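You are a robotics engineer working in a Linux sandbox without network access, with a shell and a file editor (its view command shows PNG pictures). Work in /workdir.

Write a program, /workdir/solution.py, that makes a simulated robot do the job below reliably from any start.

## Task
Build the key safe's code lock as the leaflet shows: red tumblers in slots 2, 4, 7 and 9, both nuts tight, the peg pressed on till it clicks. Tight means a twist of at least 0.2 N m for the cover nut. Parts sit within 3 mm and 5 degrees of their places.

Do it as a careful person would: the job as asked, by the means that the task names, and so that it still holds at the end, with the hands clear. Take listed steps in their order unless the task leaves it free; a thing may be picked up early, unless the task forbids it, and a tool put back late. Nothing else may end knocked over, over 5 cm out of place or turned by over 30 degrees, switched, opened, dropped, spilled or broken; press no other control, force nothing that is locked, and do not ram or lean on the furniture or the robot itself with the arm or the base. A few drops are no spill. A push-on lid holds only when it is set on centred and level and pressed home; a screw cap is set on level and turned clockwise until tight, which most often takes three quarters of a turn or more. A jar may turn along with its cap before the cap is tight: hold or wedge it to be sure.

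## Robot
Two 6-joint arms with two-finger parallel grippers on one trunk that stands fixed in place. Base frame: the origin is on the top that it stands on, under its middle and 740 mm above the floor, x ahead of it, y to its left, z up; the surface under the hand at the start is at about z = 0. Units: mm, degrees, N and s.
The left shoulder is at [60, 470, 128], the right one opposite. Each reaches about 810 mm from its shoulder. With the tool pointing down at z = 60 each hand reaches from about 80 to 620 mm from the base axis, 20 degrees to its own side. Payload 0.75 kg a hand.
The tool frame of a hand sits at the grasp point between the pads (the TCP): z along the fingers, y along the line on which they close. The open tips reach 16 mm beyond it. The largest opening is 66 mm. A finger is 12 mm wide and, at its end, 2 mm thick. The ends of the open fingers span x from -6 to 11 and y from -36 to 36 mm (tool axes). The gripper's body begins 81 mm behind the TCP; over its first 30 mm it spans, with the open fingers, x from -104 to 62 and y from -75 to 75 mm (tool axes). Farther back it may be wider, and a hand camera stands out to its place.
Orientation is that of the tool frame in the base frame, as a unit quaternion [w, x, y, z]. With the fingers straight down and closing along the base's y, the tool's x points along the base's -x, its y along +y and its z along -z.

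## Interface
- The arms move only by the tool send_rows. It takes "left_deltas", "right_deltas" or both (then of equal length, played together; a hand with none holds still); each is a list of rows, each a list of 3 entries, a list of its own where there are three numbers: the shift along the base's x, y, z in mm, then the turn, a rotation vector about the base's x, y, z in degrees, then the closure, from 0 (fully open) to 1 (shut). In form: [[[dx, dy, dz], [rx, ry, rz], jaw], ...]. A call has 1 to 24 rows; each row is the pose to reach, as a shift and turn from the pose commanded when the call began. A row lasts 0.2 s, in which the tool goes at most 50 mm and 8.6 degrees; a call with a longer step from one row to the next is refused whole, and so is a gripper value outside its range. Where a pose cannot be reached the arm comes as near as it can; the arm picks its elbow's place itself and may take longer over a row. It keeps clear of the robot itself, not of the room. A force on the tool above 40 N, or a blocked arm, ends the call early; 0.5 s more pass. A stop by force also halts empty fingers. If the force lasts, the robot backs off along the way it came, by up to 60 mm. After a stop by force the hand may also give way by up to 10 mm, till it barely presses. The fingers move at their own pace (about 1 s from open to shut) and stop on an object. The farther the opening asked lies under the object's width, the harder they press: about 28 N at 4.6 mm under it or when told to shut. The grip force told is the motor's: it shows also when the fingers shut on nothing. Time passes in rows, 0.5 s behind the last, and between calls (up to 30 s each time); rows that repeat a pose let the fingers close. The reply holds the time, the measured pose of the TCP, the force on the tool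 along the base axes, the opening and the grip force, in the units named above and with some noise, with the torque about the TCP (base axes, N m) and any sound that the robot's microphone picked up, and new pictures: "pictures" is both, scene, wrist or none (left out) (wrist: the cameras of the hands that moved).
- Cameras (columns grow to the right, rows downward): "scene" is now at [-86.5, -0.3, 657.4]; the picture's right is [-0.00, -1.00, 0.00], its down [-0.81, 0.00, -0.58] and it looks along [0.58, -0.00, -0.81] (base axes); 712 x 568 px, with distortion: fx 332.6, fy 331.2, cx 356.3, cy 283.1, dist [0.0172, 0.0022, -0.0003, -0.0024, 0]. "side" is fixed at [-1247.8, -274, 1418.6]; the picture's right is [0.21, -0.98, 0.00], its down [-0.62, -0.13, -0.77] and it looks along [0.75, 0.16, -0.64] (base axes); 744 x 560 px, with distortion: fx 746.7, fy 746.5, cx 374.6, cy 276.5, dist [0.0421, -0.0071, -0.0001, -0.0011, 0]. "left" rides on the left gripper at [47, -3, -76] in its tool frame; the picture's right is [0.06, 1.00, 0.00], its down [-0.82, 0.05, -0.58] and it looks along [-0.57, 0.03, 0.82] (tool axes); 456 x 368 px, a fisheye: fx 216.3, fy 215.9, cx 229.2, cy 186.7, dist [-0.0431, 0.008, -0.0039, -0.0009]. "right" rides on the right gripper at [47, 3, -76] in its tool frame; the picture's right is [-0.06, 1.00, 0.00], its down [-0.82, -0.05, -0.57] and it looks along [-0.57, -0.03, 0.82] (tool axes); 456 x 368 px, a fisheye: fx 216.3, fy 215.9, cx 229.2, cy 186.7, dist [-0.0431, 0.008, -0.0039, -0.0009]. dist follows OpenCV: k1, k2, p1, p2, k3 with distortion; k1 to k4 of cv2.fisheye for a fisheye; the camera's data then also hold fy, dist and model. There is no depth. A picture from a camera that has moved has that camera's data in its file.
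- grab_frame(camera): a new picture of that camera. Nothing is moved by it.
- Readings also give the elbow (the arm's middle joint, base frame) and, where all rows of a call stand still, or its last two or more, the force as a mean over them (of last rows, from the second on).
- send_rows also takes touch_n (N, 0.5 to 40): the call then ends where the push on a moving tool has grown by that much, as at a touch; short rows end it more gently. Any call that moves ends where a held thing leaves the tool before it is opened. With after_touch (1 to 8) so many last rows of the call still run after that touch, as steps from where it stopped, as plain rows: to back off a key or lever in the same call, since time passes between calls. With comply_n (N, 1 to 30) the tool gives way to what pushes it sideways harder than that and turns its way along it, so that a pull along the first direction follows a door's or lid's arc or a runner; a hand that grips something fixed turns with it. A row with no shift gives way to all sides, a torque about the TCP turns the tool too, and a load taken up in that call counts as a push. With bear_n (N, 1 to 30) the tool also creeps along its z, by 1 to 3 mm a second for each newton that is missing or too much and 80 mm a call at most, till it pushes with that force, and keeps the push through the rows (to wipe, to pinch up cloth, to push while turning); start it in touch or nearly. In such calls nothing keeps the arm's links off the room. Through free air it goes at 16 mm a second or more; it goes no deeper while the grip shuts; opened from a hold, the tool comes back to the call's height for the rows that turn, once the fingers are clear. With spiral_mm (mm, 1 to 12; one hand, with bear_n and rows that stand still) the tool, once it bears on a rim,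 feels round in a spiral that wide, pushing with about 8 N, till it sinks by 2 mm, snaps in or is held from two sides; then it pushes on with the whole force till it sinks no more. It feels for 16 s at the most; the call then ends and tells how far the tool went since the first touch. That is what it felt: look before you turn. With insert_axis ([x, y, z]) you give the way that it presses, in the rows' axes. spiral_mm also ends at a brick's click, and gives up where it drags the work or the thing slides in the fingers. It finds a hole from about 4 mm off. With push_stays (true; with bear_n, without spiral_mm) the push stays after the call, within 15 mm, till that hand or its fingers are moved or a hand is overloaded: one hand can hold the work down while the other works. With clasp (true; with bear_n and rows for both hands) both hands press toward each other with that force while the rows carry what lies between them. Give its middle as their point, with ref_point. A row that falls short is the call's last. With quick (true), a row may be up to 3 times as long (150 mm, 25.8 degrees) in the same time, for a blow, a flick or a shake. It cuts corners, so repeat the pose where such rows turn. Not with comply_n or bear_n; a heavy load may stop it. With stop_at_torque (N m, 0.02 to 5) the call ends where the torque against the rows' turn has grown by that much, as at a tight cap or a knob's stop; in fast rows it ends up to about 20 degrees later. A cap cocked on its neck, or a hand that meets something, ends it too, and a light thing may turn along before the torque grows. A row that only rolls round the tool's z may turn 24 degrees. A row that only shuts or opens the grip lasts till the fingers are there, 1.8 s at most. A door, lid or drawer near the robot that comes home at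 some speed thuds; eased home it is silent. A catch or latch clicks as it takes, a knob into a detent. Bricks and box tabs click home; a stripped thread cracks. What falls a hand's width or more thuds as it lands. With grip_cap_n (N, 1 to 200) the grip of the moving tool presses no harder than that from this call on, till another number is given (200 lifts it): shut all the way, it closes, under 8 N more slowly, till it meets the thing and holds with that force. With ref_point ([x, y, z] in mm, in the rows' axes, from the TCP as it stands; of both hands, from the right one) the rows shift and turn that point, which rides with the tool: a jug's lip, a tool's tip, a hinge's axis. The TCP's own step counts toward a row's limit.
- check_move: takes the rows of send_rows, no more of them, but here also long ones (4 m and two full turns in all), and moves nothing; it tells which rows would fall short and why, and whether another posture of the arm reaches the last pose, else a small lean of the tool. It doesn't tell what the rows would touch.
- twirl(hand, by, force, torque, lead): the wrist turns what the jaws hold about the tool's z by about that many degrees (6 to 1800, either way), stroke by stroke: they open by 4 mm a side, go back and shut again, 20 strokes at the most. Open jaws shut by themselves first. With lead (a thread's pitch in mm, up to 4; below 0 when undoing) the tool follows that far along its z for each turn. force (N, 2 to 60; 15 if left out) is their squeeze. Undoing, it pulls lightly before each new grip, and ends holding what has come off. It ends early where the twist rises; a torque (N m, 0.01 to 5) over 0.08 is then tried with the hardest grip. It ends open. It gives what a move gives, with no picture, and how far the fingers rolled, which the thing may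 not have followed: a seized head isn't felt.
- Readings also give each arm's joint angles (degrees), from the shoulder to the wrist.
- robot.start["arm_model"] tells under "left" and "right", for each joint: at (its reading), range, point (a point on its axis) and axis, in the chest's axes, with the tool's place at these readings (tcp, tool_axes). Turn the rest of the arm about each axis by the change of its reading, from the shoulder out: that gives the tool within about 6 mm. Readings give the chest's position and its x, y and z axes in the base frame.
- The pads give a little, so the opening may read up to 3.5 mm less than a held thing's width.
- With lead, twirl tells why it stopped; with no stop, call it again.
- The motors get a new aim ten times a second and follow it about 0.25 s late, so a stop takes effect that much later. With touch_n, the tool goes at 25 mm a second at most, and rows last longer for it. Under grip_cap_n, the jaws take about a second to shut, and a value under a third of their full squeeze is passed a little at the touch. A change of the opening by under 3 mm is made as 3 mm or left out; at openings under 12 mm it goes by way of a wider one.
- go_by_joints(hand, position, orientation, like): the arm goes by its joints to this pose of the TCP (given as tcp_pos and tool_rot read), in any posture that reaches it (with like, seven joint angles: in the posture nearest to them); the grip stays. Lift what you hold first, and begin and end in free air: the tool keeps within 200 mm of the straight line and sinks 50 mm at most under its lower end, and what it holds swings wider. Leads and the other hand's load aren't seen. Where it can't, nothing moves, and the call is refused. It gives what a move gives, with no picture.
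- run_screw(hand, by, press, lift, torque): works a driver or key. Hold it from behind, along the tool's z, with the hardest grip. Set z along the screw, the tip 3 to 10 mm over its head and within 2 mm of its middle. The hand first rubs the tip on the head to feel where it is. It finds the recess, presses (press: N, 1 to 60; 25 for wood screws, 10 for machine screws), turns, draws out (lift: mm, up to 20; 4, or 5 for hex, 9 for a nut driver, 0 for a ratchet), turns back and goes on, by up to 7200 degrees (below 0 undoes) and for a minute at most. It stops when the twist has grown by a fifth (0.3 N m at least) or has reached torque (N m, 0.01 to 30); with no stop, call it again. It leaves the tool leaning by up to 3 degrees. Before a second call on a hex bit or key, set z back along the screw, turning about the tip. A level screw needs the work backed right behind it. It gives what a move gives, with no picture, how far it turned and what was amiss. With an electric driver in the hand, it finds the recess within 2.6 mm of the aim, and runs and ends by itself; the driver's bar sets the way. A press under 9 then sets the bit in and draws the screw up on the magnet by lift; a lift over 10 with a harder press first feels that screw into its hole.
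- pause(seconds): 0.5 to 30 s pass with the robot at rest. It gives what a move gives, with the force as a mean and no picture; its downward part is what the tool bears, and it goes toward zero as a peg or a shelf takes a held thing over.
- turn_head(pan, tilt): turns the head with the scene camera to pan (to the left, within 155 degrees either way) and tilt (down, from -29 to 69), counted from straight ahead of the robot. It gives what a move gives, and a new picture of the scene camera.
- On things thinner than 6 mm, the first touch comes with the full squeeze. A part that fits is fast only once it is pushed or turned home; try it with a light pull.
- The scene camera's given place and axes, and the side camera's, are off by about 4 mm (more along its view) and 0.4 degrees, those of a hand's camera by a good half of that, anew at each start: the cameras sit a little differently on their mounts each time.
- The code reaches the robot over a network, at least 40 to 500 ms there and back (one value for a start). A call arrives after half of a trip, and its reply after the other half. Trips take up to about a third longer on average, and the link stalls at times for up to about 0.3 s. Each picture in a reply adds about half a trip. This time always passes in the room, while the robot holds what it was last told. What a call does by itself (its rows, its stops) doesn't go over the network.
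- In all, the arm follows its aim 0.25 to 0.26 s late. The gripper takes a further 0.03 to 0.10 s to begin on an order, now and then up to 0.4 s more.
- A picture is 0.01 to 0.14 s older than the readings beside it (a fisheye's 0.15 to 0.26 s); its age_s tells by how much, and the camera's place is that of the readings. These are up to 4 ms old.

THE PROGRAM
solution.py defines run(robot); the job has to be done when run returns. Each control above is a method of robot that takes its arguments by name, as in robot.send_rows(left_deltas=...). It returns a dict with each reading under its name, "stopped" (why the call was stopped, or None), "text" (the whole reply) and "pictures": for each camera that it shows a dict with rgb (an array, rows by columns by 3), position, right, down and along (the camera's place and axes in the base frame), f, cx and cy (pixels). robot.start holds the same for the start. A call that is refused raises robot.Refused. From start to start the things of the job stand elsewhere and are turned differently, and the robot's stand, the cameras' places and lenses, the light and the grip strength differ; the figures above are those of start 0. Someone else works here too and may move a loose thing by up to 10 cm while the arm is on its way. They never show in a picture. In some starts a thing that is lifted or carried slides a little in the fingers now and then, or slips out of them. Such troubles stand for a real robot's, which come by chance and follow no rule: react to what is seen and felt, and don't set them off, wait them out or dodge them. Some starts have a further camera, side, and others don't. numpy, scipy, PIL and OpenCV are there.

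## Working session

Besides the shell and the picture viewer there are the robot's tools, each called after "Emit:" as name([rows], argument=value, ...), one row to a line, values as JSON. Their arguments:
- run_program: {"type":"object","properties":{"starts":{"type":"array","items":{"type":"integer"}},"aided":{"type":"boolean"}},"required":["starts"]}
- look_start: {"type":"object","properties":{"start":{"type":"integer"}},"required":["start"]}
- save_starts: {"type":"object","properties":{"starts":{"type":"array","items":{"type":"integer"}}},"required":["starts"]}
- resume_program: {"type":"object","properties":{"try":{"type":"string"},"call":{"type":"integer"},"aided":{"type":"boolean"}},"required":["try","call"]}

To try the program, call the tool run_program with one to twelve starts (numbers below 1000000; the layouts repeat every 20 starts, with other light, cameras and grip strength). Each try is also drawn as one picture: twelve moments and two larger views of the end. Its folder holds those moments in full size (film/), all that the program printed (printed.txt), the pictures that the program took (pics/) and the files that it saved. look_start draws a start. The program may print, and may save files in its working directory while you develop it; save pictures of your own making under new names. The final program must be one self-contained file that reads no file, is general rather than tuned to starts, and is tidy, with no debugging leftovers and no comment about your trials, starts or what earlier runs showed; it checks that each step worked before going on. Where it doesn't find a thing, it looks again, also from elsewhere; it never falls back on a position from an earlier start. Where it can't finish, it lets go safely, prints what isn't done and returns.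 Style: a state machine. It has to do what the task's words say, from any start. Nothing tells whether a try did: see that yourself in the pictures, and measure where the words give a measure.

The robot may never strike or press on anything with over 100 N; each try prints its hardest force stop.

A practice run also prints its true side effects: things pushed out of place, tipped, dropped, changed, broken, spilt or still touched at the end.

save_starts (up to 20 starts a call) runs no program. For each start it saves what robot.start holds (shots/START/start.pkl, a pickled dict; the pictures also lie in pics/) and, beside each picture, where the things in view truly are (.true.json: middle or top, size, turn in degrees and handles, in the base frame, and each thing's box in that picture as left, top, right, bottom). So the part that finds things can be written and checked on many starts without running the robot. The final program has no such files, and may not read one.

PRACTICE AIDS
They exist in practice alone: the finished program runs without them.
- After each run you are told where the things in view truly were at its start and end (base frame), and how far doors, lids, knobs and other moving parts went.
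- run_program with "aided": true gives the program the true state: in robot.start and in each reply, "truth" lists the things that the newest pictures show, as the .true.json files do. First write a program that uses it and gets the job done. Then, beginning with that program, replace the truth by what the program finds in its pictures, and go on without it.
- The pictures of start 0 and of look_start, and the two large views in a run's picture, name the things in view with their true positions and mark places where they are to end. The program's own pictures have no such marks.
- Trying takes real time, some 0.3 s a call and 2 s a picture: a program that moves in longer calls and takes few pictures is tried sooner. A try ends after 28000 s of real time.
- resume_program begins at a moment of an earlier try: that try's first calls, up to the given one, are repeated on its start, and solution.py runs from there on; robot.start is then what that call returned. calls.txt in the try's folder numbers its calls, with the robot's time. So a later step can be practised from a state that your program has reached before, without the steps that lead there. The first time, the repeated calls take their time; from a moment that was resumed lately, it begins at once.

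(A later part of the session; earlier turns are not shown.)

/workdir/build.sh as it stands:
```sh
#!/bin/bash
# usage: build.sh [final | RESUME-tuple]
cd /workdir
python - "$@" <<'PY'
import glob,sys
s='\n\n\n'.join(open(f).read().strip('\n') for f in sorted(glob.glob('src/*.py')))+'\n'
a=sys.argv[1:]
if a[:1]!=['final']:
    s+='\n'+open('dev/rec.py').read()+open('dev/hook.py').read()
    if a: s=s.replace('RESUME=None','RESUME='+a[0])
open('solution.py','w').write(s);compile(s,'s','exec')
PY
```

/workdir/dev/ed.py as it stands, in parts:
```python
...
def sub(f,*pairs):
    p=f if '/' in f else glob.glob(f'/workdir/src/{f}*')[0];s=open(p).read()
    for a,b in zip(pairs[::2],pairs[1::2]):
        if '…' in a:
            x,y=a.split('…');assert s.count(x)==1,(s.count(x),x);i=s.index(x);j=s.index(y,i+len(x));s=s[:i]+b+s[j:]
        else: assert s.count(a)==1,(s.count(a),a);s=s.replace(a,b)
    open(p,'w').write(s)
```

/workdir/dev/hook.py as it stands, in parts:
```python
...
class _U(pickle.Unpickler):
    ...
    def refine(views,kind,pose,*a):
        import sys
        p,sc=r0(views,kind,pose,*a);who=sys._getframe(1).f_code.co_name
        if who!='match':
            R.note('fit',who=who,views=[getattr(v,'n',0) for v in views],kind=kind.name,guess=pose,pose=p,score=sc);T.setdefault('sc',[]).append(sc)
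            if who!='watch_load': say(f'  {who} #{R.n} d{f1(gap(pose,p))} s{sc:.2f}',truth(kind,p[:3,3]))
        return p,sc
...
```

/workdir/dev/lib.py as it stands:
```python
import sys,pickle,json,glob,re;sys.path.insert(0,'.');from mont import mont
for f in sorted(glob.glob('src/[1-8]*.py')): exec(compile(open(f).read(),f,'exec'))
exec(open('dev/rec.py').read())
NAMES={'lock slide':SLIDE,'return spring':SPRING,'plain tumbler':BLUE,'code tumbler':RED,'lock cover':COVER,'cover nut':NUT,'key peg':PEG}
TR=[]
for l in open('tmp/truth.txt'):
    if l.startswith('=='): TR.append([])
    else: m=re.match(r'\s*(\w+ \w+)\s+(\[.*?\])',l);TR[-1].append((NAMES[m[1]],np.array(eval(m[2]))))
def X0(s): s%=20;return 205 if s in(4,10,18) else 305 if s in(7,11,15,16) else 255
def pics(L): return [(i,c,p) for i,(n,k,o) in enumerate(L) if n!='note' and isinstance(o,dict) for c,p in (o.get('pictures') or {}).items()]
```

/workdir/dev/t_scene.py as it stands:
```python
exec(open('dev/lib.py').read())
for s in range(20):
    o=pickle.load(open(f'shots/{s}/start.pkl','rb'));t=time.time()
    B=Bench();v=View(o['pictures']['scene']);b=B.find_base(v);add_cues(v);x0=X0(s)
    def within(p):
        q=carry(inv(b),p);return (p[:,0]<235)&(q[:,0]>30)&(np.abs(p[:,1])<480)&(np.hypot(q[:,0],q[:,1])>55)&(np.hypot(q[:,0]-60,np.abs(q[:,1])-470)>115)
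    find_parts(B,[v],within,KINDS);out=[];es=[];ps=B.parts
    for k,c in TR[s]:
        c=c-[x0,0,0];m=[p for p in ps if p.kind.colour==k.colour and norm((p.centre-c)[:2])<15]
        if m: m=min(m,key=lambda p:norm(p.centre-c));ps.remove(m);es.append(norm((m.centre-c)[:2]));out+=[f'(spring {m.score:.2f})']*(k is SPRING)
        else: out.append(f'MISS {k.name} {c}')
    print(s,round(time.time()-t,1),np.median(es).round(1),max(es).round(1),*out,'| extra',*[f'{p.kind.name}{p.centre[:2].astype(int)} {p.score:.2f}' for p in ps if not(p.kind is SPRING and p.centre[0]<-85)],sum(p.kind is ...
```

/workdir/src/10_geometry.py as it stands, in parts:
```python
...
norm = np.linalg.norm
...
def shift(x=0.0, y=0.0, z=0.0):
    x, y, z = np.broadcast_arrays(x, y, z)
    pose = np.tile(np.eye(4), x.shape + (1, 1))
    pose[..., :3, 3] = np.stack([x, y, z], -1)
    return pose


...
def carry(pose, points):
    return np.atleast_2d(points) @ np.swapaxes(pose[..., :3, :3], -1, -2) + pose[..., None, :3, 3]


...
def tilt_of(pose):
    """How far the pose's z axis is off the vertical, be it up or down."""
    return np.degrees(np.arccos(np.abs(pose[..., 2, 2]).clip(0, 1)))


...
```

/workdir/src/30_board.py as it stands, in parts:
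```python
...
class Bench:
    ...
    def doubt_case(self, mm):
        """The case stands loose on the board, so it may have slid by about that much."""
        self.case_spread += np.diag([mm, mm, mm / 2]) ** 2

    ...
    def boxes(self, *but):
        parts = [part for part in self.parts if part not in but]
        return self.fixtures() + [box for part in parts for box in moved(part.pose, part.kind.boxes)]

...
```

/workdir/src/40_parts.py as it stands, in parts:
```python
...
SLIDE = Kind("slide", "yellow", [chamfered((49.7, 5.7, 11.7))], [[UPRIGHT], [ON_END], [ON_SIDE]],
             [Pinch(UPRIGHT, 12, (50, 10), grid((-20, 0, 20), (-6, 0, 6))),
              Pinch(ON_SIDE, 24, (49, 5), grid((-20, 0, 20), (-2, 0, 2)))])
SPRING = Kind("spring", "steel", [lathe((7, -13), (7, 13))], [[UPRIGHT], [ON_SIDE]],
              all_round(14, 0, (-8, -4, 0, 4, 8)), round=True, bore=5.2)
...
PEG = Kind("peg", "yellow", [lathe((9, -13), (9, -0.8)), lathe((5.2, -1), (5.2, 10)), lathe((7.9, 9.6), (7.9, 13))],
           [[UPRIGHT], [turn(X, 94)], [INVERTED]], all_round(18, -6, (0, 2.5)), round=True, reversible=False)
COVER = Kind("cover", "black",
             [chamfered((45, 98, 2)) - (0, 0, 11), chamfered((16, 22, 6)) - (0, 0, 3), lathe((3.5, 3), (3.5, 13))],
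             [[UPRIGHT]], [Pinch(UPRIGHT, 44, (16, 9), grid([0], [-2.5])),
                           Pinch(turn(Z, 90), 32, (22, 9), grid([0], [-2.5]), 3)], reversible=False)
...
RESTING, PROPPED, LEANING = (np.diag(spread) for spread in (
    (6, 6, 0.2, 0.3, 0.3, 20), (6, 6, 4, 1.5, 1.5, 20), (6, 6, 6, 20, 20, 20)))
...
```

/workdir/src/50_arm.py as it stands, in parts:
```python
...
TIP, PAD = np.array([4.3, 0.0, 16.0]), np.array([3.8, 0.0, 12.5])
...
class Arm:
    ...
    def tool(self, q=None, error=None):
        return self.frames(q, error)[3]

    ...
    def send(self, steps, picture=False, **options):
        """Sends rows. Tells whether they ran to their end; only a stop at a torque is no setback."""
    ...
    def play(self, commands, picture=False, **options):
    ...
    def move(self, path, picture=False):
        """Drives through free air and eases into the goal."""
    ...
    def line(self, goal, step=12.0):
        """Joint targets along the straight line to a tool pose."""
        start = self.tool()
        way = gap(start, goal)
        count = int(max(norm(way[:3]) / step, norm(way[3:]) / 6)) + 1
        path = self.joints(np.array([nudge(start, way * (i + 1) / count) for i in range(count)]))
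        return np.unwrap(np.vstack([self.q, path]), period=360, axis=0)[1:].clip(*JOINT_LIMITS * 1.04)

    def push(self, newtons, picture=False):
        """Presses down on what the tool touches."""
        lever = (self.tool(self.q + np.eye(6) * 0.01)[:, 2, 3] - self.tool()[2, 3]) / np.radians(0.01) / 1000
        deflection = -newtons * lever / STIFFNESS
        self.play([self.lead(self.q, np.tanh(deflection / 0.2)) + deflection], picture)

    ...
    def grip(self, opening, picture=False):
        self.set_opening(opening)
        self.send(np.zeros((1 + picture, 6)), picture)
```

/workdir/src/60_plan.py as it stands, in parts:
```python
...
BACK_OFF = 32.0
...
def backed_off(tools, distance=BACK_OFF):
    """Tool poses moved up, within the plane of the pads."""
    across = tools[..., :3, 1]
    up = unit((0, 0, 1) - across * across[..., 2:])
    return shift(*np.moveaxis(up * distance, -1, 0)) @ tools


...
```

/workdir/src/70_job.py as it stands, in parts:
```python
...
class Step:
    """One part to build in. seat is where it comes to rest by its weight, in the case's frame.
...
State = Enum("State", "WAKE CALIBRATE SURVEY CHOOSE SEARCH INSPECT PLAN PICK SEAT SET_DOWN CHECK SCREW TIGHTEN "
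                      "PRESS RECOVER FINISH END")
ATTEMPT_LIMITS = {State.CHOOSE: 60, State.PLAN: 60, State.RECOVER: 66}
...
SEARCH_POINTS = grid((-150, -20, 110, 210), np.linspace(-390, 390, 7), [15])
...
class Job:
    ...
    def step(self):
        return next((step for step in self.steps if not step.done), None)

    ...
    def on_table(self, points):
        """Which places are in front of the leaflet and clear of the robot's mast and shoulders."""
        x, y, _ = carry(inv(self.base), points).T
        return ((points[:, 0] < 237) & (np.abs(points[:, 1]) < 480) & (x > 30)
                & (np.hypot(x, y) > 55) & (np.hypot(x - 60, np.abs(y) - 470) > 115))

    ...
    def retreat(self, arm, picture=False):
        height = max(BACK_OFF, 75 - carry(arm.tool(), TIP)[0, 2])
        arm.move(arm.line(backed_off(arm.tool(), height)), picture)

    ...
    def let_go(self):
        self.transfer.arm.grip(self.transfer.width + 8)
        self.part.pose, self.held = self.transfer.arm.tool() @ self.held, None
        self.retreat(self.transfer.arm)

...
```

```bash
cd /workdir && cat src/10_geometry.py src/20_view.py src/30_board.py; cat dev/stop.txt; cat dev/ed.py; cat dev/sum.sh; ls dev
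```

```text
"""Builds the key safe's code lock with two arms.

Poses are 4x4 matrices in mm and degrees. Unless named otherwise they are in the board frame:
its origin is on the table under the place of the lock case, its axes are the work board's.
"""
import itertools
import re
from dataclasses import dataclass, replace
from enum import Enum

import cv2
import numpy as np
from scipy.spatial.transform import Rotation

inv = np.linalg.inv
norm = np.linalg.norm
X, Y, Z = 0, 1, 2


class Setback(Exception):
    """Something did not go as expected; the job looks again and goes on from there."""


# ---------------------------------------------------------------- geometry

def shift(x=0.0, y=0.0, z=0.0):
    x, y, z = np.broadcast_arrays(x, y, z)
    pose = np.tile(np.eye(4), x.shape + (1, 1))
    pose[..., :3, 3] = np.stack([x, y, z], -1)
    return pose


def turn(axis, degrees):
    angle = np.radians(degrees)
    pose = np.tile(np.eye(4), np.shape(angle) + (1, 1))
    i, j = (axis + 1) % 3, (axis + 2) % 3
    pose[..., i, i] = pose[..., j, j] = np.cos(angle)
    pose[..., j, i] = np.sin(angle)
    pose[..., i, j] = -np.sin(angle)
    return pose


def twist(vector):
    """The pose given by a shift and a rotation vector."""
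    pose = np.eye(4)
    pose[:3, :3] = cv2.Rodrigues(np.radians(vector[3:6]))[0]
    pose[:3, 3] = vector[:3]
    return pose


def untwist(pose):
    return np.r_[pose[:3, 3], Rotation.from_matrix(pose[:3, :3]).as_rotvec(degrees=True)]


def nudge(pose, vector):
    """The pose shifted along, and turned on the spot about, the axes of its parent frame."""
    moved = twist(vector)
    moved[:3, :3] = moved[:3, :3] @ pose[:3, :3]
    moved[:3, 3] += pose[:3, 3]
    return moved


def gap(start, end):
    """The vector that nudges one pose onto another."""
    return np.r_[end[:3, 3] - start[:3, 3], untwist(end @ inv(start))[3:]]


def carry(pose, points):
    return np.atleast_2d(points) @ np.swapaxes(pose[..., :3, :3], -1, -2) + pose[..., None, :3, 3]


def unit(vectors):
    return vectors / (norm(vectors, axis=-1, keepdims=True) + 1e-12)


def angle_between(a, b):
    return np.degrees(np.arccos(np.clip(np.sum(unit(a) * unit(b), -1), -1, 1)))


def tilt_of(pose):
    """How far the pose's z axis is off the vertical, be it up or down."""
    return np.degrees(np.arccos(np.abs(pose[..., 2, 2]).clip(0, 1)))


def grid(*axes):
    return np.array(list(itertools.product(*axes)), float)


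def solve(residuals, x, prior, scale, steps=3):
    """Robust least squares with a zero-mean prior; gives the solution and its information."""
    for _ in range(steps):
        r = residuals(x)
        jacobian = np.array([residuals(x + step) - r for step in np.eye(len(x)) * 0.01]).T * 100
        weighted = jacobian.T / (1 + (r / scale) ** 2)
        information = weighted @ jacobian
        x = x - np.linalg.solve(information + prior, weighted @ r + prior @ x)
    return x, information


# ---------------------------------------------------------------- pictures

class View:
    """One picture with its lens and the pose of its camera."""

    def __init__(self, picture):
        self.rgb = cv2.GaussianBlur(np.asarray(picture["rgb"], np.float32), (0, 0), 0.7)
        self.focal = np.array([picture["f"], picture.get("fy", picture["f"])])
        self.centre = np.array([picture["cx"], picture["cy"]])
        self.fisheye = picture.get("model") == "fisheye"
        self.dist = np.array(picture.get("dist", [0] * 5), float)
        axes = np.array([picture["right"], picture["down"], picture["along"]]).T
        self.pose = shift(*picture["position"])
        self.pose[:3, :3] = Rotation.from_matrix(axes).as_matrix()
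        self.clear = np.ones(self.rgb.shape[:2], np.uint8)
        if self.fisheye:
            rows, columns = np.indices(self.clear.shape)
            self.clear[np.hypot(columns - self.centre[0], rows - self.centre[1]) > self.focal[0]] = 0

    def project(self, points, pose=None):
        pose = self.pose if pose is None else pose
        p = (points - pose[:3, 3]) @ pose[:3, :3]
        k = self.dist
        if self.fisheye:
            r = np.hypot(p[..., 0], p[..., 1]) + 1e-9
            angle = np.arctan2(r, p[..., 2])
            a = np.minimum(angle, 1.3) ** 2
            bent = angle * (1 + a * (k[0] + a * (k[1] + a * (k[2] + a * k[3]))))
            return p[..., :2] * (bent / r)[..., None] * self.focal + self.centre
        depth = np.maximum(p[..., 2], 0.25 * norm(p, axis=-1))
        x, y = p[..., 0] / depth, p[..., 1] / depth
        r = x * x + y * y
        gain = 1 + r * (k[0] + r * (k[1] + r * k[4]))
        return np.stack([x * gain + 2 * k[2] * x * y + k[3] * (r + 2 * x * x),
                         y * gain + 2 * k[3] * x * y + k[2] * (r + 2 * y * y)], -1) * self.focal + self.centre

    def rays(self, pixels):
        plane = ((np.reshape(pixels, (-1, 1, 2)) - self.centre) / self.focal).astype(float)
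        undistort = cv2.fisheye.undistortPoints if self.fisheye else cv2.undistortPoints
        plane = undistort(plane, np.eye(3), self.dist)[:, 0]
        return unit(np.c_[plane, np.ones(len(plane))]) @ self.pose[:3, :3].T

    def hit(self, pixels, height):
        """Where the pixels' rays meet the level plane at that height."""
        rays, eye = self.rays(pixels), self.pose[:3, 3]
        return eye + rays * ((height - eye[2]) / np.minimum(rays[:, 2], -1e-3))[:, None]


def sample(image, pixels):
    if not pixels.size:
        return np.zeros(pixels.shape[:-1] + image.shape[2:], image.dtype)
    places = np.reshape(pixels, (-1, pixels.shape[-2], 2)).astype(np.float32)
    return cv2.remap(image, places, None, cv2.INTER_LINEAR).reshape(pixels.shape[:-1] + image.shape[2:])


def disc(size):
    return cv2.getStructuringElement(cv2.MORPH_ELLIPSE, (int(size) | 1,) * 2)


def edge_normals(view, points, tangents, outwards, pose=None):
    """Pixels of edge points, their normals in the picture and the pixels per mm along those."""
    pixels = view.project(points, pose)
    along = view.project(points + 0.1 * tangents, pose) - pixels
    normals = unit(np.c_[along[:, 1], -along[:, 0]])
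    gain = 10 * np.sum((view.project(points + 0.1 * outwards, pose) - pixels) * normals, 1)
    return pixels, normals * np.sign(gain)[:, None], np.abs(gain)


def seek_edges(image, pixels, normals, reach):
    """Where the image falls most steeply along each normal, and how steeply (0: nowhere)."""
    steps = np.arange(-reach - 1, reach + 1.01, 0.5)
    profile = sample(image, pixels[:, None] + normals[:, None] * steps[:, None])
    fall = (profile[:, :-4] - profile[:, 4:]) / 2
    best = fall.argmax(1)
    inner = best.clip(1, fall.shape[1] - 2)
    before, peak, after = (fall[np.arange(len(best)), inner + i] for i in (-1, 0, 1))
    offset = steps[2:-2][inner] + (0.25 * (before - after) / np.minimum(before - 2 * peak + after, -1e-6)).clip(-1, 1)
    return pixels + normals * offset[:, None], np.where(best == inner, peak, 0)


# ---------------------------------------------------------------- the board and the lock case

MAT_TOP, RACK_TOP, CASE_TOP, RAIL_TOP, STUD_TOP = 12.0, 21.3, 37.0, 52.0, 72.0
SLOTS = {digit: (28.0 if i < 5 else -28.0, 50.0 - 25 * (i % 5))
         for i, digit in enumerate((1, 2, 3, 4, 5, 6, 7, 8, 9, 0))}
CODE = (2, 4, 7, 9)
CHANNEL, POCKET, STUDS = (0.0, 11.0), (0.0, -55.0), ((0.0, 83.0), (0.0, -83.0))
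RACKS = ((-45.0, 230.0), (45.0, 230.0))


@dataclass(eq=False)
class Box:
    pose: np.ndarray
    half: np.ndarray


def block(centre, half_x, half_y, top, bottom=0.0):
    return Box(shift(*centre, (top + bottom) / 2), np.array([half_x, half_y, (top - bottom) / 2]))


def moved(pose, boxes):
    return [Box(pose @ box.pose, box.half) for box in boxes]


BOARD = block((45, 0), 160, 350, MAT_TOP, -50)
BOARD_BOXES = [block((0, 0), 2000, 2000, 0, -200), BOARD] + [block(rack, 16, 98, RACK_TOP) for rack in RACKS]
CASE_BOXES = [block((0, 0), 52, 98, CASE_TOP)] + [block(stud, 39.4, 7.1, RAIL_TOP) for stud in STUDS]
STUD_BOXES = [block(stud, 3, 3, STUD_TOP) for stud in STUDS]


def in_boxes(boxes, points):
    """The points in each box's own frame, and the boxes' half sizes."""
    return carry(inv([box.pose for box in boxes]), points), np.array([box.half for box in boxes])[:, None]


def distances(boxes, points):
    """Signed distance of every point from every box."""
    local, half = in_boxes(boxes, points)
    x, y, z = np.moveaxis(np.abs(local) - half, -1, 0)
    return np.sqrt(x.clip(0) ** 2 + y.clip(0) ** 2 + z.clip(0) ** 2) + np.maximum(np.maximum(x, y), z).clip(None, 0)


def hidden(eye, points, boxes, margin=1.5):
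    """Which points lie behind or deep in one of the boxes; a box does not hide its own surface."""
    local, half = in_boxes(boxes, points)
    way = in_boxes(boxes, eye)[0] - local + 1e-9
    low, high = (-half - margin - local) / way, (half + margin - local) / way
    enter, leave = np.minimum(low, high).max(-1), np.maximum(low, high).min(-1)
    return ((enter > 0) & (enter < 1) & (leave > enter) | (np.abs(local) < half - 1.5).all(-1)).any(0)


def rim(centre, half_x, half_y, height, spacing, hole=False):
    """Edge points of a level rectangle: place, and direction from bright to dark."""
    rows = []
    for normal in np.array([(1, 0), (-1, 0), (0, 1), (0, -1)]):
        side = np.abs(normal[::-1]) * (half_x, half_y)
        for t in np.linspace(-1, 1, max(4, int(2 * side.max() / spacing) + 1))[1:-1]:
            rows.append([*(centre + normal * (half_x, half_y) + t * side), height, *(-normal if hole else normal), 0])
    return np.array(rows)


def bench_edges():
    """Edge points, their directions, which are the case's, and which show only if a wall faces the camera."""
    around = carry(turn(Z, np.arange(0, 360, 30)), [1, 0, 0])[:, 0]
    board = [rim((45, 0), 156, 346, MAT_TOP, 10, hole=True)] + [rim(rack, 16, 98, RACK_TOP, 9) for rack in RACKS]
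    board_rims = [rim((x, y + 40 * i), 7.5, 4.5, RACK_TOP, 4, hole=True) for x, y in RACKS for i in range(-2, 3)]
    case_rims = [rim(slot, 7.55, 4.7, CASE_TOP, 3, hole=True) for slot in SLOTS.values()]
    case_rims += [rim(stud, 39.4, 7.1, RAIL_TOP, 7) for stud in STUDS]
    case_rims += [rim(CHANNEL, 6.6, 50.7, CASE_TOP, 6, hole=True), np.c_[(*POCKET, CASE_TOP) + 7.6 * around, -around]]
    groups = [np.vstack(board), np.vstack(board_rims), rim((0, 0), 52, 98, CASE_TOP, 6), np.vstack(case_rims)]
    group = np.repeat(np.arange(4), [len(rows) for rows in groups])
    return *np.split(np.vstack(groups), 2, 1), group >= 2, group % 2 == 1


EDGES, EDGE_OUTWARDS, ON_CASE, NEEDS_WALL = bench_edges()
EDGE_BIAS = 0.14


class Bench:
    """Where the lock case and the parts are, as far as it is known."""

    def __init__(self):
        self.case = np.eye(4)
        self.case_spread = np.zeros((3, 3))
        self.parts = []

    def doubt_case(self, mm):
        """The case stands loose on the board, so it may have slid by about that much."""
        self.case_spread += np.diag([mm, mm, mm / 2]) ** 2

    def move_case(self, case):
        for part in self.parts:
            if part.seated:
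                part.pose = case @ inv(self.case) @ part.pose
        self.case = case

    def fixtures(self):
        return BOARD_BOXES + moved(self.case, CASE_BOXES + STUD_BOXES)

    def boxes(self, *but):
        parts = [part for part in self.parts if part not in but]
        return self.fixtures() + [box for part in parts for box in moved(part.pose, part.kind.boxes)]

    def support_height(self, points):
        """The height of what a thing rests on at these places."""
        boxes = BOARD_BOXES + moved(self.case, CASE_BOXES[:1])
        boxes += [moved(part.pose, COVER.boxes)[0] for part in self.parts if part.kind is COVER]
        local, half = in_boxes(boxes, points)
        tops = np.array([[box.pose[2, 3] + box.half[2]] for box in boxes])
        return np.max((np.abs(local) < half)[..., :2].all(-1) * tops, 0)

    def shifted_case(self, x):
        return nudge(self.case, [x[0], x[1], 0, 0, 0, x[2]])

    def edges(self, case, chosen=slice(None)):
        return np.where(ON_CASE[chosen, None], carry(case, EDGES[chosen]), EDGES[chosen])

    def visible_edges(self, view, case, boxes):
        points = self.edges(case)
        outwards = np.where(ON_CASE[:, None], EDGE_OUTWARDS @ case[:3, :3].T, EDGE_OUTWARDS)
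        pixels, normals, gain = edge_normals(view, points, np.cross(outwards, [0, 0, 1]), outwards)
        to_eye = view.pose[:3, 3] - points
        wall_pixels = 10 * view.focal[0] * np.sum(to_eye * outwards, 1) / np.sum(to_eye ** 2, 1)
        seen = (sample(view.clear, pixels) > 0) & (gain > 0.25) & (~NEEDS_WALL | (wall_pixels > 3))
        seen[seen] = ~hidden(view.pose[:3, 3], points[seen], boxes)
        return np.flatnonzero(seen), pixels[seen], normals[seen]

    def search_turn(self, view):
        """The turn of the camera that lays the long outlines best on the mat's borders."""
        chosen, _, normals = self.visible_edges(view, self.case, self.boxes())
        points, normals = self.edges(self.case, chosen)[~NEEDS_WALL[chosen]], normals[~NEEDS_WALL[chosen]]
        red, green = view.rgb[..., 0], view.rgb[..., 1]
        off_mat = np.clip(10 * (red - green) / (red + green + 10) + 1, -1, 1) * view.clear
        off_mat = cv2.GaussianBlur(off_mat, (0, 0), 3)

        def score(vector):
            pixels = view.project(points, view.pose @ twist(vector))
            return np.sum(sample(off_mat, pixels - 4 * normals) - sample(off_mat, pixels + 4 * normals))

        steps = np.arange(-9.1, 9.2, 1.3)
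        best = max(grid([0], [0], [0], steps, steps, np.arange(-8, 8.1, 2)), key=score)
        return gap(view.pose, view.pose @ twist(best))

    def register(self, view, covariance, lost=False):
        """Corrects camera and case by the edges in the picture. Gives the information on the camera, or None."""
        guess, boxes = view.pose, self.boxes()
        image = view.rgb[..., 0] / max(np.percentile(view.rgb[::4, ::4, 0], 90), 60)
        self.doubt_case(0.08)
        prior = np.zeros((9, 9))
        prior[:6, :6], prior[6:, 6:] = inv(covariance), inv(self.case_spread)
        x = np.r_[self.search_turn(view) if lost else np.zeros(6), 0, 0, 0]
        for reach in (12, 8, 5, 3, 2, 2) if lost or self.case_spread[:2].max() > 4 else (7, 4, 2, 2):
            view.pose = nudge(guess, x)
            expected, pixels, normals = self.visible_edges(view, self.shifted_case(x[6:]), boxes)
            view.pose = guess
            found, strength = seek_edges(image, pixels, normals, reach)
            chosen, found, normals = (a[strength > 0.03] for a in (expected, found, normals))
            if len(chosen) < 15:
                return None

            def residuals(x):
                projected = view.project(self.edges(self.shifted_case(x[6:]), chosen), nudge(guess, x))
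                return np.sum((projected - found) * normals, 1) + EDGE_BIAS

            x, information = solve(residuals, x, prior / 2, reach / 4)
        if np.sum(np.abs(residuals(x)) < 1) < 0.5 * len(expected):
            return None
        view.pose = nudge(guess, x)
        self.move_case(self.shifted_case(x[6:]))
        posterior = inv(2 * information + prior)
        self.case_spread = posterior[6:, 6:]
        return inv(posterior[:6, :6]) - prior[:6, :6]

    def find_base(self, view):
        """The robot's base in the board frame, from a picture of the head camera; None without a board."""
        white = np.median(view.rgb[view.rgb[..., 2] >= np.percentile(view.rgb[..., 2], 88)], 0)
        red, green, blue = np.moveaxis((view.rgb + 5) / white, -1, 0)
        mat = ((green > 1.27 * red) & (blue > 1.27 * red) & (blue < 1.35 * green)).astype(np.uint8)
        count, labels, stats, _ = cv2.connectedComponentsWithStats(cv2.morphologyEx(mat, cv2.MORPH_OPEN, disc(3)))
        if count < 2:
            return None
        rows, columns = np.nonzero(labels == 1 + stats[1:, cv2.CC_STAT_AREA].argmax())
        centre, size, angle = cv2.minAreaRect(view.hit(np.c_[columns, rows], MAT_TOP)[:, :2].astype(np.float32))
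        angle = (angle + (90 if size[0] > size[1] else 0) + 90) % 180 - 90
        reported = view.pose
        view.pose = inv(shift(*centre) @ turn(Z, angle) @ shift(-BOARD.pose[0, 3])) @ reported
        if self.register(view, np.diag([15, 15, 15, 1, 1, 1]) ** 2) is None:
            return None
        base = turn(Z, gap(reported, view.pose)[5])
        return shift(*(view.pose[:2, 3] - (base @ reported)[:2, 3])) @ base


t>2000
import glob
def sub(f,*pairs):
    p=f if '/' in f else glob.glob(f'/workdir/src/{f}*')[0];s=open(p).read()
    for a,b in zip(pairs[::2],pairs[1::2]):
        if '…' in a:
            x,y=a.split('…');assert s.count(x)==1,(s.count(x),x);i=s.index(x);j=s.index(y,i+len(x));s=s[:i]+b+s[j:]
        else: assert s.count(a)==1,(s.count(a),a);s=s.replace(a,b)
    open(p,'w').write(s)
for d in /workdir/runs/$1_*; do echo "== ${d##*/} $(grep -E '^[A-Z]+ #' $d/trace.txt | tail -1)"; grep -E 'lower|^PICK|^!!|^SEARCH|Error|^SET_DOWN|^SCREW|^TIGHTEN|^PRESS' $d/trace.txt | awk '/^PICK/{match($0,/\[[^]]*\]/);n=substr($0,RSTART+1,RLENGTH-2);sub(/tumbler /,"t",n);match($0,/\] [lr]/);printf " %s%s%s:",n,substr($0,RSTART+2,1),$2} /lower/{printf "%s", $2} /^SET_DOWN/{printf "v"} /^(SEARCH|SCREW|TIGHTEN|PRESS)/{printf " %s%s",$1,$2} /^!!|Error/{printf " {%s}",substr($0,4,70)}' | sed -E 's/(( \{[^}]*\})\2)\2+/\1.../g' | cut -c1-1400; echo; done
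an2.py
an3.py
ba.py
calls.py
cam0.py
e1.py
e2.py
e3.py
e4.py
e5.py
e6.py
e7.py
e8.py
e9.py
e_probe.py
ed.py
exp_ident.py
exp_views.py
fingerba.py
fr.py
fr2.py
fr3.py
fr4.py
fr5.py
fr6.py
fr7.py
fr8.py
hook.py
ikfit.py
kfit.py
kin0.py
lib.py
mkload.py
mkset.py
plot.py
quant.py
quant2.py
rec.py
shapeba.py
show.py
showpair.py
stiff.py
stop.txt
sum.sh
t.sh
t_close.py
t_find.py
t_flip.py
t_flip2.py
t_plan.py
t_probe.py
t_reach.py
t_scene.py
t_true.py
tq.sh
x1.py
```

```bash
cd /workdir && cp -r src old/src_038 && cat > tmp/e.py <<'EOF'
import sys; sys.path.insert(0,'dev')
from ed import sub
sub('70',
'Step("peg", PEG, shift(0, 0, 88), 5, 0, 2, 3.8)','Step("peg", PEG, shift(0, 0, 89), 4, 0, 3.5, 3.8)',
'ATTEMPT_LIMITS = {State.CHOOSE: 60, State.PLAN: 60, State.RECOVER: 66}','ATTEMPT_LIMITS = {State.CHOOSE: 120, State.PLAN: 120, State.RECOVER: 126}',
'''    def retreat(self, arm, picture=False):
        height = max(BACK_OFF, 75 - carry(arm.tool(), TIP)[0, 2])
        arm.move(arm.line(backed_off(arm.tool(), height)), picture)
''','''    def retreat(self, arm, above=0.0):
        """Lifts the fingertips over the lock case, and over that height."""
        lift = max(BACK_OFF, max(75, above) - carry(arm.tool(), TIP)[0, 2])
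        arm.move(arm.line(backed_off(arm.tool(), lift)))
''',
'''        self.transfer.arm.grip(self.transfer.width + 8)
        self.part.pose, self.held = self.transfer.arm.tool() @ self.held, None
        self.retreat(self.transfer.arm)
''','''        arm, part = self.transfer.arm, self.part
        arm.grip(self.transfer.width + 8)
        part.pose, self.held = arm.tool() @ self.held, None
        self.retreat(arm, carry(part.pose, part.kind.corners)[:, 2].max() + 10)
''',
'''            self.let_go()
            self.blanks.append(part)
''','''            self.let_go()
            if part.kind is SPRING:  # the mat's lettering can pass for its coils
                self.blanks.append(part)
''',
'''        if score < 0.35 or norm(miss[:2]) > 2.5 + sunk or not -step.home - 5 < miss[2] < 2.5 or tilt_of(pose) > 5:
            print(f"the {step.name} does not sit right")
            part.seated, part.exact, step.part = False, False, None
            self.bench.doubt_case(3)
            return State.INSPECT
''','''        if score < 0.35 or norm(miss[:2]) > 2.5 + sunk or not -step.home - 5 < miss[2] < 3 or tilt_of(pose) > 5:
            print(f"the {step.name} does not sit right")
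            part.pose, part.score = refine(views, part.kind, pose, self.bench.boxes(part), LEANING, (7, 4, 3, 2, 2))
            part.seated, part.exact, step.part = False, part.score > 0.6, None
            self.bench.doubt_case(3)
            return State.PLAN if part.exact else State.INSPECT
''',
'''        last = self.part.centre if self.part else np.zeros(3)
        if not self.unsearched:
            self.blanks, self.unsearched = [], list(SEARCH_POINTS[self.on_table(SEARCH_POINTS)])
        self.unsearched.sort(key=lambda point: -norm(point - last))
''','''        start = self.part.centre if self.part and self.part.kind is self.step.kind else BLIND_SPOT
        self.unsearched = self.unsearched or list(SEARCH_POINTS[self.on_table(SEARCH_POINTS)])
        self.unsearched.sort(key=lambda point: -norm(point - start))
''',
'''        self.step.attempts += ATTEMPT_LIMITS[State.CHOOSE] // 3
''','''        self.blanks = []
        self.step.attempts += ATTEMPT_LIMITS[State.CHOOSE] // 3
''',
'''STILL = np.diag''','''BLIND_SPOT = np.array([210, 0, 15])
STILL = np.diag''',
)
EOF
python tmp/e.py; grep -n "picture" src/50_arm.py src/70_job.py | grep -E "push|grip|retreat"; cat dev/hook.py | head -80; cat dev/t_close.py | head -60
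```

```text
src/50_arm.py:251:    def push(self, newtons, picture=False):
src/50_arm.py:277:    def grip(self, opening, picture=False):
_N={'lock slide':SLIDE,'return spring':SPRING,'plain tumbler':BLUE,'code tumbler':RED,'lock cover':COVER,'cover nut':NUT,'key peg':PEG}
class _P(pickle.Pickler):
    def persistent_id(s,o):
        if isinstance(o,Kind): return o.name
        if isinstance(o,Rec): return 'robot'
class _U(pickle.Unpickler):
    def persistent_load(s,n): return s.robot if n=='robot' else [k for k in KINDS if k.name==n][0]
def _snap(job):
    parts=list({id(p):p for p in job.bench.parts+[job.part]+[s.part for s in job.steps]+job.blanks if p}.values())
    ix=lambda p:None if p is None else [id(x) for x in parts].index(id(p))
    t=job.transfer
    return dict(parts=[{**vars(p),'kind':p.kind.name} for p in parts],bench={**vars(job.bench),'parts':[ix(p) for p in job.bench.parts]},
      steps=[(ix(s.part),s.done,s.attempts) for s in job.steps],arms=[{k:v for k,v in vars(a).items() if k not in('robot','reply','picture')} for a in job.arms],
      part=ix(job.part),blanks=[ix(p) for p in job.blanks],transfer=t and {**vars(t),'arm':job.arms.index(t.arm),'part':None},
      rest={k:v for k,v in vars(job).items() if k not in('robot','bench','steps','arms','part','blanks','transfer')})
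def _restore(job,d,reply=None):
    parts=[Part(**{**p,'kind':[k for k in KINDS if k.name==p['kind']][0]}) for p in d['parts']];g=lambda i:None if i is None else parts[i]
    vars(job.bench).update(d['bench']);job.bench.parts=[g(i) for i in d['bench']['parts']]
    for s,(p,dn,at) in zip(job.steps,d['steps']): s.part,s.done,s.attempts=g(p),dn,at
    job.arms=[]
    for a in d['arms']:
        arm=Arm.__new__(Arm);vars(arm).update(a);arm.robot=job.robot;arm.reply=reply;arm.picture=None;job.arms.append(arm)
    job.part=g(d['part']);job.blanks=[g(i) for i in d['blanks']];vars(job).update(d['rest'])
    t=d['transfer'];job.transfer=t and Transfer(**{'origin':job.part.pose,**t,'arm':job.arms[t['arm']],'part':job.part})
RESUME=None
def run(robot):
    global refine,print
    import builtins
    R=Rec(robot,RESUME);job=Job(R);F=open('trace.txt','w');T={'truth':[],'x0':None,'sc':[0,0]}
    def say(*a): builtins.print(*a,file=F,flush=True)
    print=lambda *a:say('!!',*a)
    def truth(kind,c):
        tr=R.truth
        import os;s=int(os.getcwd().split('start')[1].split('_')[0])%20;T['x0']=np.array([205 if s in(4,10,18) else 305 if s in(7,11,15,16) else 255,0,0])
        m=[t for t in tr if _N.get(t['name']) is kind]
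        if not m or T['x0'] is None: return ''
        t=min(m,key=lambda t:norm(t['centre']-T['x0']-c));return f"err{(c-(t['centre']-T['x0'])).round(1)} tt{t['tilt']}"
    f1=lambda x:np.round(x,1)
    def wrap(cls,name,after=None,before=None):
        f=getattr(cls,name)
        def g(s,*a,**k):
            if before: before(s,*a)
            r=f(s,*a,**k)
            if after: after(s,r,*a)
            return r
        setattr(cls,name,g)
    if RESUME:
        def wake(s):
            d=[o for n,k,o in load('/workdir/runs/'+RESUME[0]) if n=='note' and k=='state' and o['n']==RESUME[1]][0]
            _restore(s,d['snap'],robot.start);T['x0']=d['x0'];return State[RESUME[2] if len(RESUME)>2 else d['state']]
        Job.wake=wake
    for st in list(State)[:-1]:
        def before(s,st=st):
            R.note('state',state=st.name,n=R.n,snap=_snap(s),x0=T['x0']);t=s.transfer
            x=''
            if eval(open('/workdir/dev/stop.txt').read(),dict(t=R.clock,job=s,state=st.name)): raise KeyboardInterrupt
            if st is State.INSPECT: x=f'{s.part.kind.name} {f1(s.part.centre)}'
            if st is State.PICK: x=f'{t.arm.side} w{t.width} o{t.opening} c{t.cost:.1f} tilt {tilt_of(s.part.pose@t.grasp):.0f}/{tilt_of(t.goal@t.grasp):.0f} {"seat" if t.to_seat else "stage"} pad{f1(carry(t.grasp,PAD)[0])}'
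            say(f'{st.name} #{R.n} t{R.clock:.0f} [{s.step.name if s.step else ""}]',x)
        wrap(Job,st.name.lower(),before=before)
    def looked(a,v,b):
        R.note('view',n=R.n,side=a.side,pose=v.pose,clear=np.packbits(v.clear),case=b.case,tool=a.tool());v.n=R.n
    wrap(Arm,'look',looked)
    def reg0(b,v,*a): T['g']=v.pose.copy()
    def reg(b,r,v,*a):
        d=gap(T['g'],v.pose);p=norm(carry(v.pose,[0,0,110])-carry(T['g'],[0,0,110]))
        if r is None or p>1.5: say(f'  reg #{R.n}','NONE' if r is None else f'{p:.1f} {f1(d)}')
    wrap(Bench,'register',reg,reg0)
    wrap(Job,'find_anew',lambda s,r,*a:[say(f'  found #{R.n} {p.kind.name} {f1(p.centre)} t{tilt_of(p.pose):.0f} s{p.score:.2f}',truth(p.kind,p.centre)) for p in r])
    r0=refine
    def refine(views,kind,pose,*a):
        import sys
        p,sc=r0(views,kind,pose,*a);who=sys._getframe(1).f_code.co_name
        if who!='match':
            R.note('fit',who=who,views=[getattr(v,'n',0) for v in views],kind=kind.name,guess=pose,pose=p,score=sc);T.setdefault('sc',[]).append(sc)
            if who!='watch_load': say(f'  {who} #{R.n} d{f1(gap(pose,p))} s{sc:.2f}',truth(kind,p[:3,3]))
        return p,sc
    def watched(s,r):
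        say(f'  load #{R.n} h{f1(gap(inv(s.transfer.grasp),s.held))} s{T["sc"][-2]:.2f}/{T["sc"][-1]:.2f} o{s.transfer.arm.opening} seat{f1(gap(s.seat_pose(),s.part.pose)[:3])}',truth(s.part.kind,s.part.centre))
    wrap(Job,'watch_load',watched)
# t_close.py COLOUR [v]: find_parts on stored pairs
exec(open('dev/show.py').read())
import multiprocessing as mp;cv2.setNumThreads(1)
def pairs(): return [p for f in sorted(glob.glob('data/*.pkl')) for p in pickle.load(open(f,'rb'))]
def setup(p):
    j=Job(None);sn=p['snap'];j.base=sn['rest']['base'];j.bench.case=p['V'][p['ns'][1]]['case']
    j.bench.parts=[Part(**{**q,'kind':KN[q['kind']]}) for i,q in enumerate(sn['parts']) if i in sn['bench']['parts'] and (q['seated'] or q['kind']=='cover')]
    if not any(q.kind is COVER for q in j.bench.parts): j.bench.parts.append(Part(COVER,shift(-30,-235,33)))
    return j,[getview(p['C'],p['V'],n) for n in p['ns']]
def one(p):
    j,vs=setup(p);ks=[k for k in KINDS if k.colour==col];j.missing_kinds=lambda:ks;out=[];rad=75
    if col=='steel': j.steps[0].done=True
    if col=='black':
        rad=130
        for s in j.steps[:12]: s.done=True
    f=j.find_anew(vs,p['point'],rad)
    for k,c,yaw,tilt in p['truth']:
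        if KN[k].colour!=col or any(q.seated and norm(q.centre-c)<4 for q in j.bench.parts): continue
        m=[q for q in f if norm(q.centre-c)<14];d=norm((c-p['point'])[:2]);tag=f"{p['run']} {p['ns'][0]} {k} {c} tt{tilt}"
        if m:
            q=min(m,key=lambda q:norm(q.centre-c));f.remove(q);t=angle_between(q.pose[:3,2],[0,0,1]);te=min(abs(t-tilt),abs(180-t-tilt) if q.kind.reversible else 999);e=norm(q.centre-c)
            out.append(('near' if d<25 else 'far',e if q.kind.name==k else 99,te,q.score,q.exact,tag+f' -> {q.kind.name} e{(q.centre-c).round(1)} t{t:.0f} s{q.score:.2f}'))
        elif d<25: out.append(('miss',0,0,0,0,tag))
    return out+[('false',0,0,q.score,q.exact,f"{p['run']} {p['ns'][0]} {q.kind.name} {q.centre.round()} t{tilt_of(q.pose):.0f} s{q.score:.2f}") for q in f]
if sys.argv[0].endswith('t_close.py'):
    col=sys.argv[1];P=[p for p in pairs() if col=='steel' and (not p['snap']['steps'][1][1] or 'all' in sys.argv) or col!='steel' and any(KN[t[0]].colour==col and norm((t[1]-p['point'])[:2])<25 for t in p['truth'])];t0=time.time()
    R=sum(mp.Pool(2).map(one,P),[]);N=[r for r in R if r[0]=='near'];bad=[r for r in N if r[1]>1.6 or r[2]>6 or not r[4]]
    print(len(P),'pairs',round(time.time()-t0),'s; near',len(N),'bad',len(bad),'err',np.percentile([r[1] for r in N],[50,90]),'score',np.percentile([r[3] for r in N],[10,50]),'miss',sum(r[0]=='miss' for r in R),'false',sum(r[0]=='false' for r in R),'false exact',sum(r[0]=='false' and r[4] for r in R))
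    for r in (bad+[r for r in R if r[0]=='miss' or r[0]=='false' and r[4]])[:30]: print(' ',r[0],r[5])
```

```bash
cd /workdir && cat > tmp/e.py <<'EOF'
import sys; sys.path.insert(0,'dev')
from ed import sub
sub('70',
'''        """Goes over the table with the hand cameras, outward from where the last part was seen."""
        start = self.part.centre if self.part and self.part.kind is self.step.kind else BLIND_SPOT
''','''        """Goes over the table with the hand cameras, from where such a part fell or from behind the board."""
        start = self.dropped.get(self.step.kind, BEHIND_BOARD)
''',
'BLIND_SPOT = np','BEHIND_BOARD = np',
'self.blanks, self.chosen, self.unsearched = [], [], []','self.blanks, self.chosen, self.unsearched, self.dropped = [], [], [], {}',
'''            if arm.opening < 4:
                self.held = None
''','''            if arm.opening < 4:
                self.held, self.dropped[part.kind] = None, part.centre
''')
sub('50','def push(self, newtons, picture=False):','def push(self, newtons):','+ deflection], picture)','+ deflection])',
'def grip(self, opening, picture=False):','def grip(self, opening):','self.send(np.zeros((1 + picture, 6)), picture)','self.send(np.zeros((1, 6)))')
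sub('40','steps = np.arange(-18, 18.1, 1.5) * (2.5 if kind is COVER else 1)','steps = np.arange(-12, 13) * (3.75 if kind is COVER else 2.25 if kind is SLIDE else 1.5)')
EOF
python tmp/e.py; grep -n "options" src/50_arm.py; ./build.sh; for c in yellow red; do python dev/t_close.py $c 2>&1 | cut -c1-170 | head -24; done
```

```text
195:    def send(self, steps, picture=False, **options):
199:            options["pictures"] = "wrist"
201:        self.read(self.robot.send_rows(**{self.side + "_deltas": rows}, **options))
215:    def play(self, commands, picture=False, **options):
225:            self.send(steps, picture and first + 25 >= len(poses), **options)
257:    def roll(self, angle, pace=22.0, **options):
266:        return all(self.send(steps, **options) for _ in range(calls))
106 pairs 85 s; near 105 bad 2 err [0.74 1.22] score [0.82 0.88] miss 0 false 0 false exact 0
  near 025/18 15 nut [227 -51 14] tt133 -> nut e[0.7 0.6 -1.3] t132 s0.81
  near 025/7 6 slide [164 -2 24] tt0 -> slide e[0.1 2.2 -0.7] t0 s0.51
58 pairs 12 s; near 58 bad 1 err [0.29 0.61] score [0.8 0.92] miss 0 false 0 false exact 0
  near 025/17 19 red tumbler [35 371 4] tt90 -> red tumbler e[-0.3 -0.3 2.7] t90 s0.68
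```

```bash
cd /workdir && cat > tmp/e.py <<'EOF'
import sys; sys.path.insert(0,'dev')
from ed import sub
sub('50','def play(self, commands, picture=False, **options):','def play(self, commands, picture=False):','first + 25 >= len(poses), **options)','first + 25 >= len(poses))')
EOF
python tmp/e.py; sed -n 80,140p dev/hook.py; echo 't>3500' > dev/stop.txt; ./build.sh; for c in blue steel black; do python dev/t_close.py $c 2>&1 | cut -c1-170 | head -12; done; python dev/t_scene.py 2>&1 | tail -15 | cut -c1-200
```

```text
    wrap(Job,'watch_load',watched)
    wrap(Job,'lower',lambda s,r,pose,a,b,c:say(f'  lower {"+" if r<b+2 else "-"} {f1(gap(s.seat_pose() if s.transfer.to_seat else pose,s.transfer.arm.tool()@s.held)[:3])} F{s.transfer.arm.reply[s.transfer.arm.side+"_contact_force"]}'))
    wrap(Arm,'push',lambda a,r,n:say(f'  push {n} tip{f1(carry(a.tool(),TIP)[0])} F{a.reply[a.side+"_contact_force"]} {extra(a.reply)}'))
    wrap(Arm,'roll',lambda a,r,n,*x:n!=-STROKE and say(f'  roll {n} {r} q{a.q[5]:.1f} M{a.reply[a.side+"_moment"][2]} o{a.opening}'))
    try: job.run()
    except KeyboardInterrupt: say('STOPPED')
    except Exception: say(traceback.format_exc());builtins.print(traceback.format_exc()[-500:])
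    builtins.print('done',sum(s.done for s in job.steps),'calls',R.n,'attempts',[s.attempts for s in job.steps])
61 pairs 10 s; near 61 bad 0 err [0.35 0.75] score [0.85 0.93] miss 0 false 0 false exact 0
223 pairs 77 s; near 94 bad 15 err [0.52 2.02] score [0.73 0.83] miss 1 false 2 false exact 0
  near 025/17 8 spring [218 10 7] tt90 -> spring e[1.6 0.8 0] t90 s1.00
  near 028/33 13 spring [174 -2 25] tt0 -> spring e[0.4 2 0.1] t0 s0.63
  near 028/33 28 spring [-142 151 7] tt90 -> spring e[-1.2 2.2 0] t90 s1.00
  near 028/33 77 spring [28 34 45] tt90 -> spring e[1.6 0.6 -1] t90 s1.00
  near 028/33 79 spring [28 34 45] tt90 -> spring e[0.8 2.2 -1] t90 s1.00
  near 028/33 94 spring [-30 -170 31] tt90 -> spring e[0.8 2.4 -2] t90 s1.00
  near 028/33 96 spring [-30 -170 31] tt90 -> spring e[0.8 -1.6 -2] t90 s1.00
  near 028/33 110 spring [101 381 7] tt90 -> spring e[-1.8 -0.2 0] t90 s1.00
  near 028/33 112 spring [101 381 7] tt90 -> spring e[3 0.6 0] t90 s1.00
  near 028/39 48 spring [-140 151 7] tt90 -> spring e[0.8 -1.8 0] t90 s1.00
  near 028/39 96 spring [27 36 45] tt90 -> spring e[0.2 -1.4 -1] t90 s1.00
10 pairs 3 s; near 10 bad 7 err [2.15 2.59] score [0.79 0.81] miss 0 false 0 false exact 0
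  near 024/0 317 cover [-30 -235 33] tt0 -> cover e[0 -0.3 -2.5] t0 s0.90
  near 024/2 277 cover [-30 -235 33] tt0 -> cover e[-0.5 -0.2 -2] t1 s0.77
  near 024/5 300 cover [-30 -235 33] tt0 -> cover e[-0.1 -0.2 -2.6] t0 s0.89
  near 029/23 330 cover [-30 -235 33] tt0 -> cover e[-0.1 -0.1 -2.2] t1 s0.86
  near 029/24 265 cover [-30 -235 33] tt0 -> cover e[-0.2 -0.2 -2.6] t1 s0.79
  near 029/37 554 cover [-80 -217 32] tt11 -> cover e[-1.1 -0.2 -2] t12 s0.80
  near 029/37 728 cover [-84 -219 32] tt10 -> cover e[0.1 -0.5 -1.8] t10 s0.81
5 1.1 0.7 7.9 (spring 0.95) | extra spring[-68 351] 0.30 spring[ 65 178] 0.63 spring[ 13 264] 0.61 1
6 1.2 0.4 7.1 (spring 0.94) | extra spring[ 73 245] 0.61 spring[-35 295] 0.44 spring[ 54 179] 0.37 1
7 1.2 1.9 9.9 (spring 0.68) MISS red tumbler [73 109 26] | extra nut[144  -4] 0.73 nut[129  -5] 0.72 spring[ 59 339] 0.77 spring[56 96] 0.84 spring[-49 323] 0.48 10
8 1.0 0.9 6.3 (spring 0.91) | extra spring[ 20 347] 0.86 spring[ 60 192] 0.44 2
9 1.1 0.7 11.5 (spring 0.93) | extra spring[147 349] 0.51 2
10 0.9 0.6 3.5 (spring 0.86) | extra 0
11 1.0 1.0 9.7 (spring 0.85) | extra spring[ 43 335] 0.66 spring[ 69 340] 0.40 spring[-38 324] 0.51 10
12 1.0 0.4 6.6 (spring 0.82) | extra spring[-23 347] 0.55 spring[-35 233] 0.35 spring[ 75 281] 0.48 spring[-34 264] 0.41 spring[ 38 323] 0.28 spring[ -8 358] 0.68 2
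13 1.1 1.0 6.5 (spring 0.96) | extra spring[ 39 325] 0.63 11
14 1.0 1.0 11.2 (spring 0.96) | extra spring[  8 311] 0.60 1
15 1.1 0.5 5.2 (spring 0.63) | extra spring[ 233 -254] 0.74 spring[ 112 -362] 0.39 spring[-36 142] 0.45 spring[-35 265] 0.41 spring[-35 171] 0.42 spring[-67 321] 0.31 spring[ 56 294] 0.34 spring[ 53 2
16 1.0 1.1 7.3 (spring 0.89) | extra spring[ 40 324] 0.41 spring[ 64 260] 0.73 spring[-48 322] 0.49 2
17 1.0 0.5 9.9 MISS spring [218 10 7] | extra spring[ 22 347] 0.38 spring[-35 228] 0.37 spring[ 53 146] 0.38 spring[-35 199] 0.39 spring[ 39 322] 0.25 3
18 0.9 1.0 8.1 MISS spring [219 59 7] | extra spring[196 -51] 0.73 spring[-28 340] 0.53 spring[ 178 -251] 0.39 spring[205 -42] 0.38 11
19 1.0 0.7 7.1 (spring 0.97) | extra spring[ 41 323] 0.32 spring[-38 322] 0.53 spring[-34 239] 0.36 spring[-33 287] 0.37 spring[-34 202] 0.37 spring[ 54 296] 0.41 spring[ 54 209] 0.37 spring[-36 141] 
```

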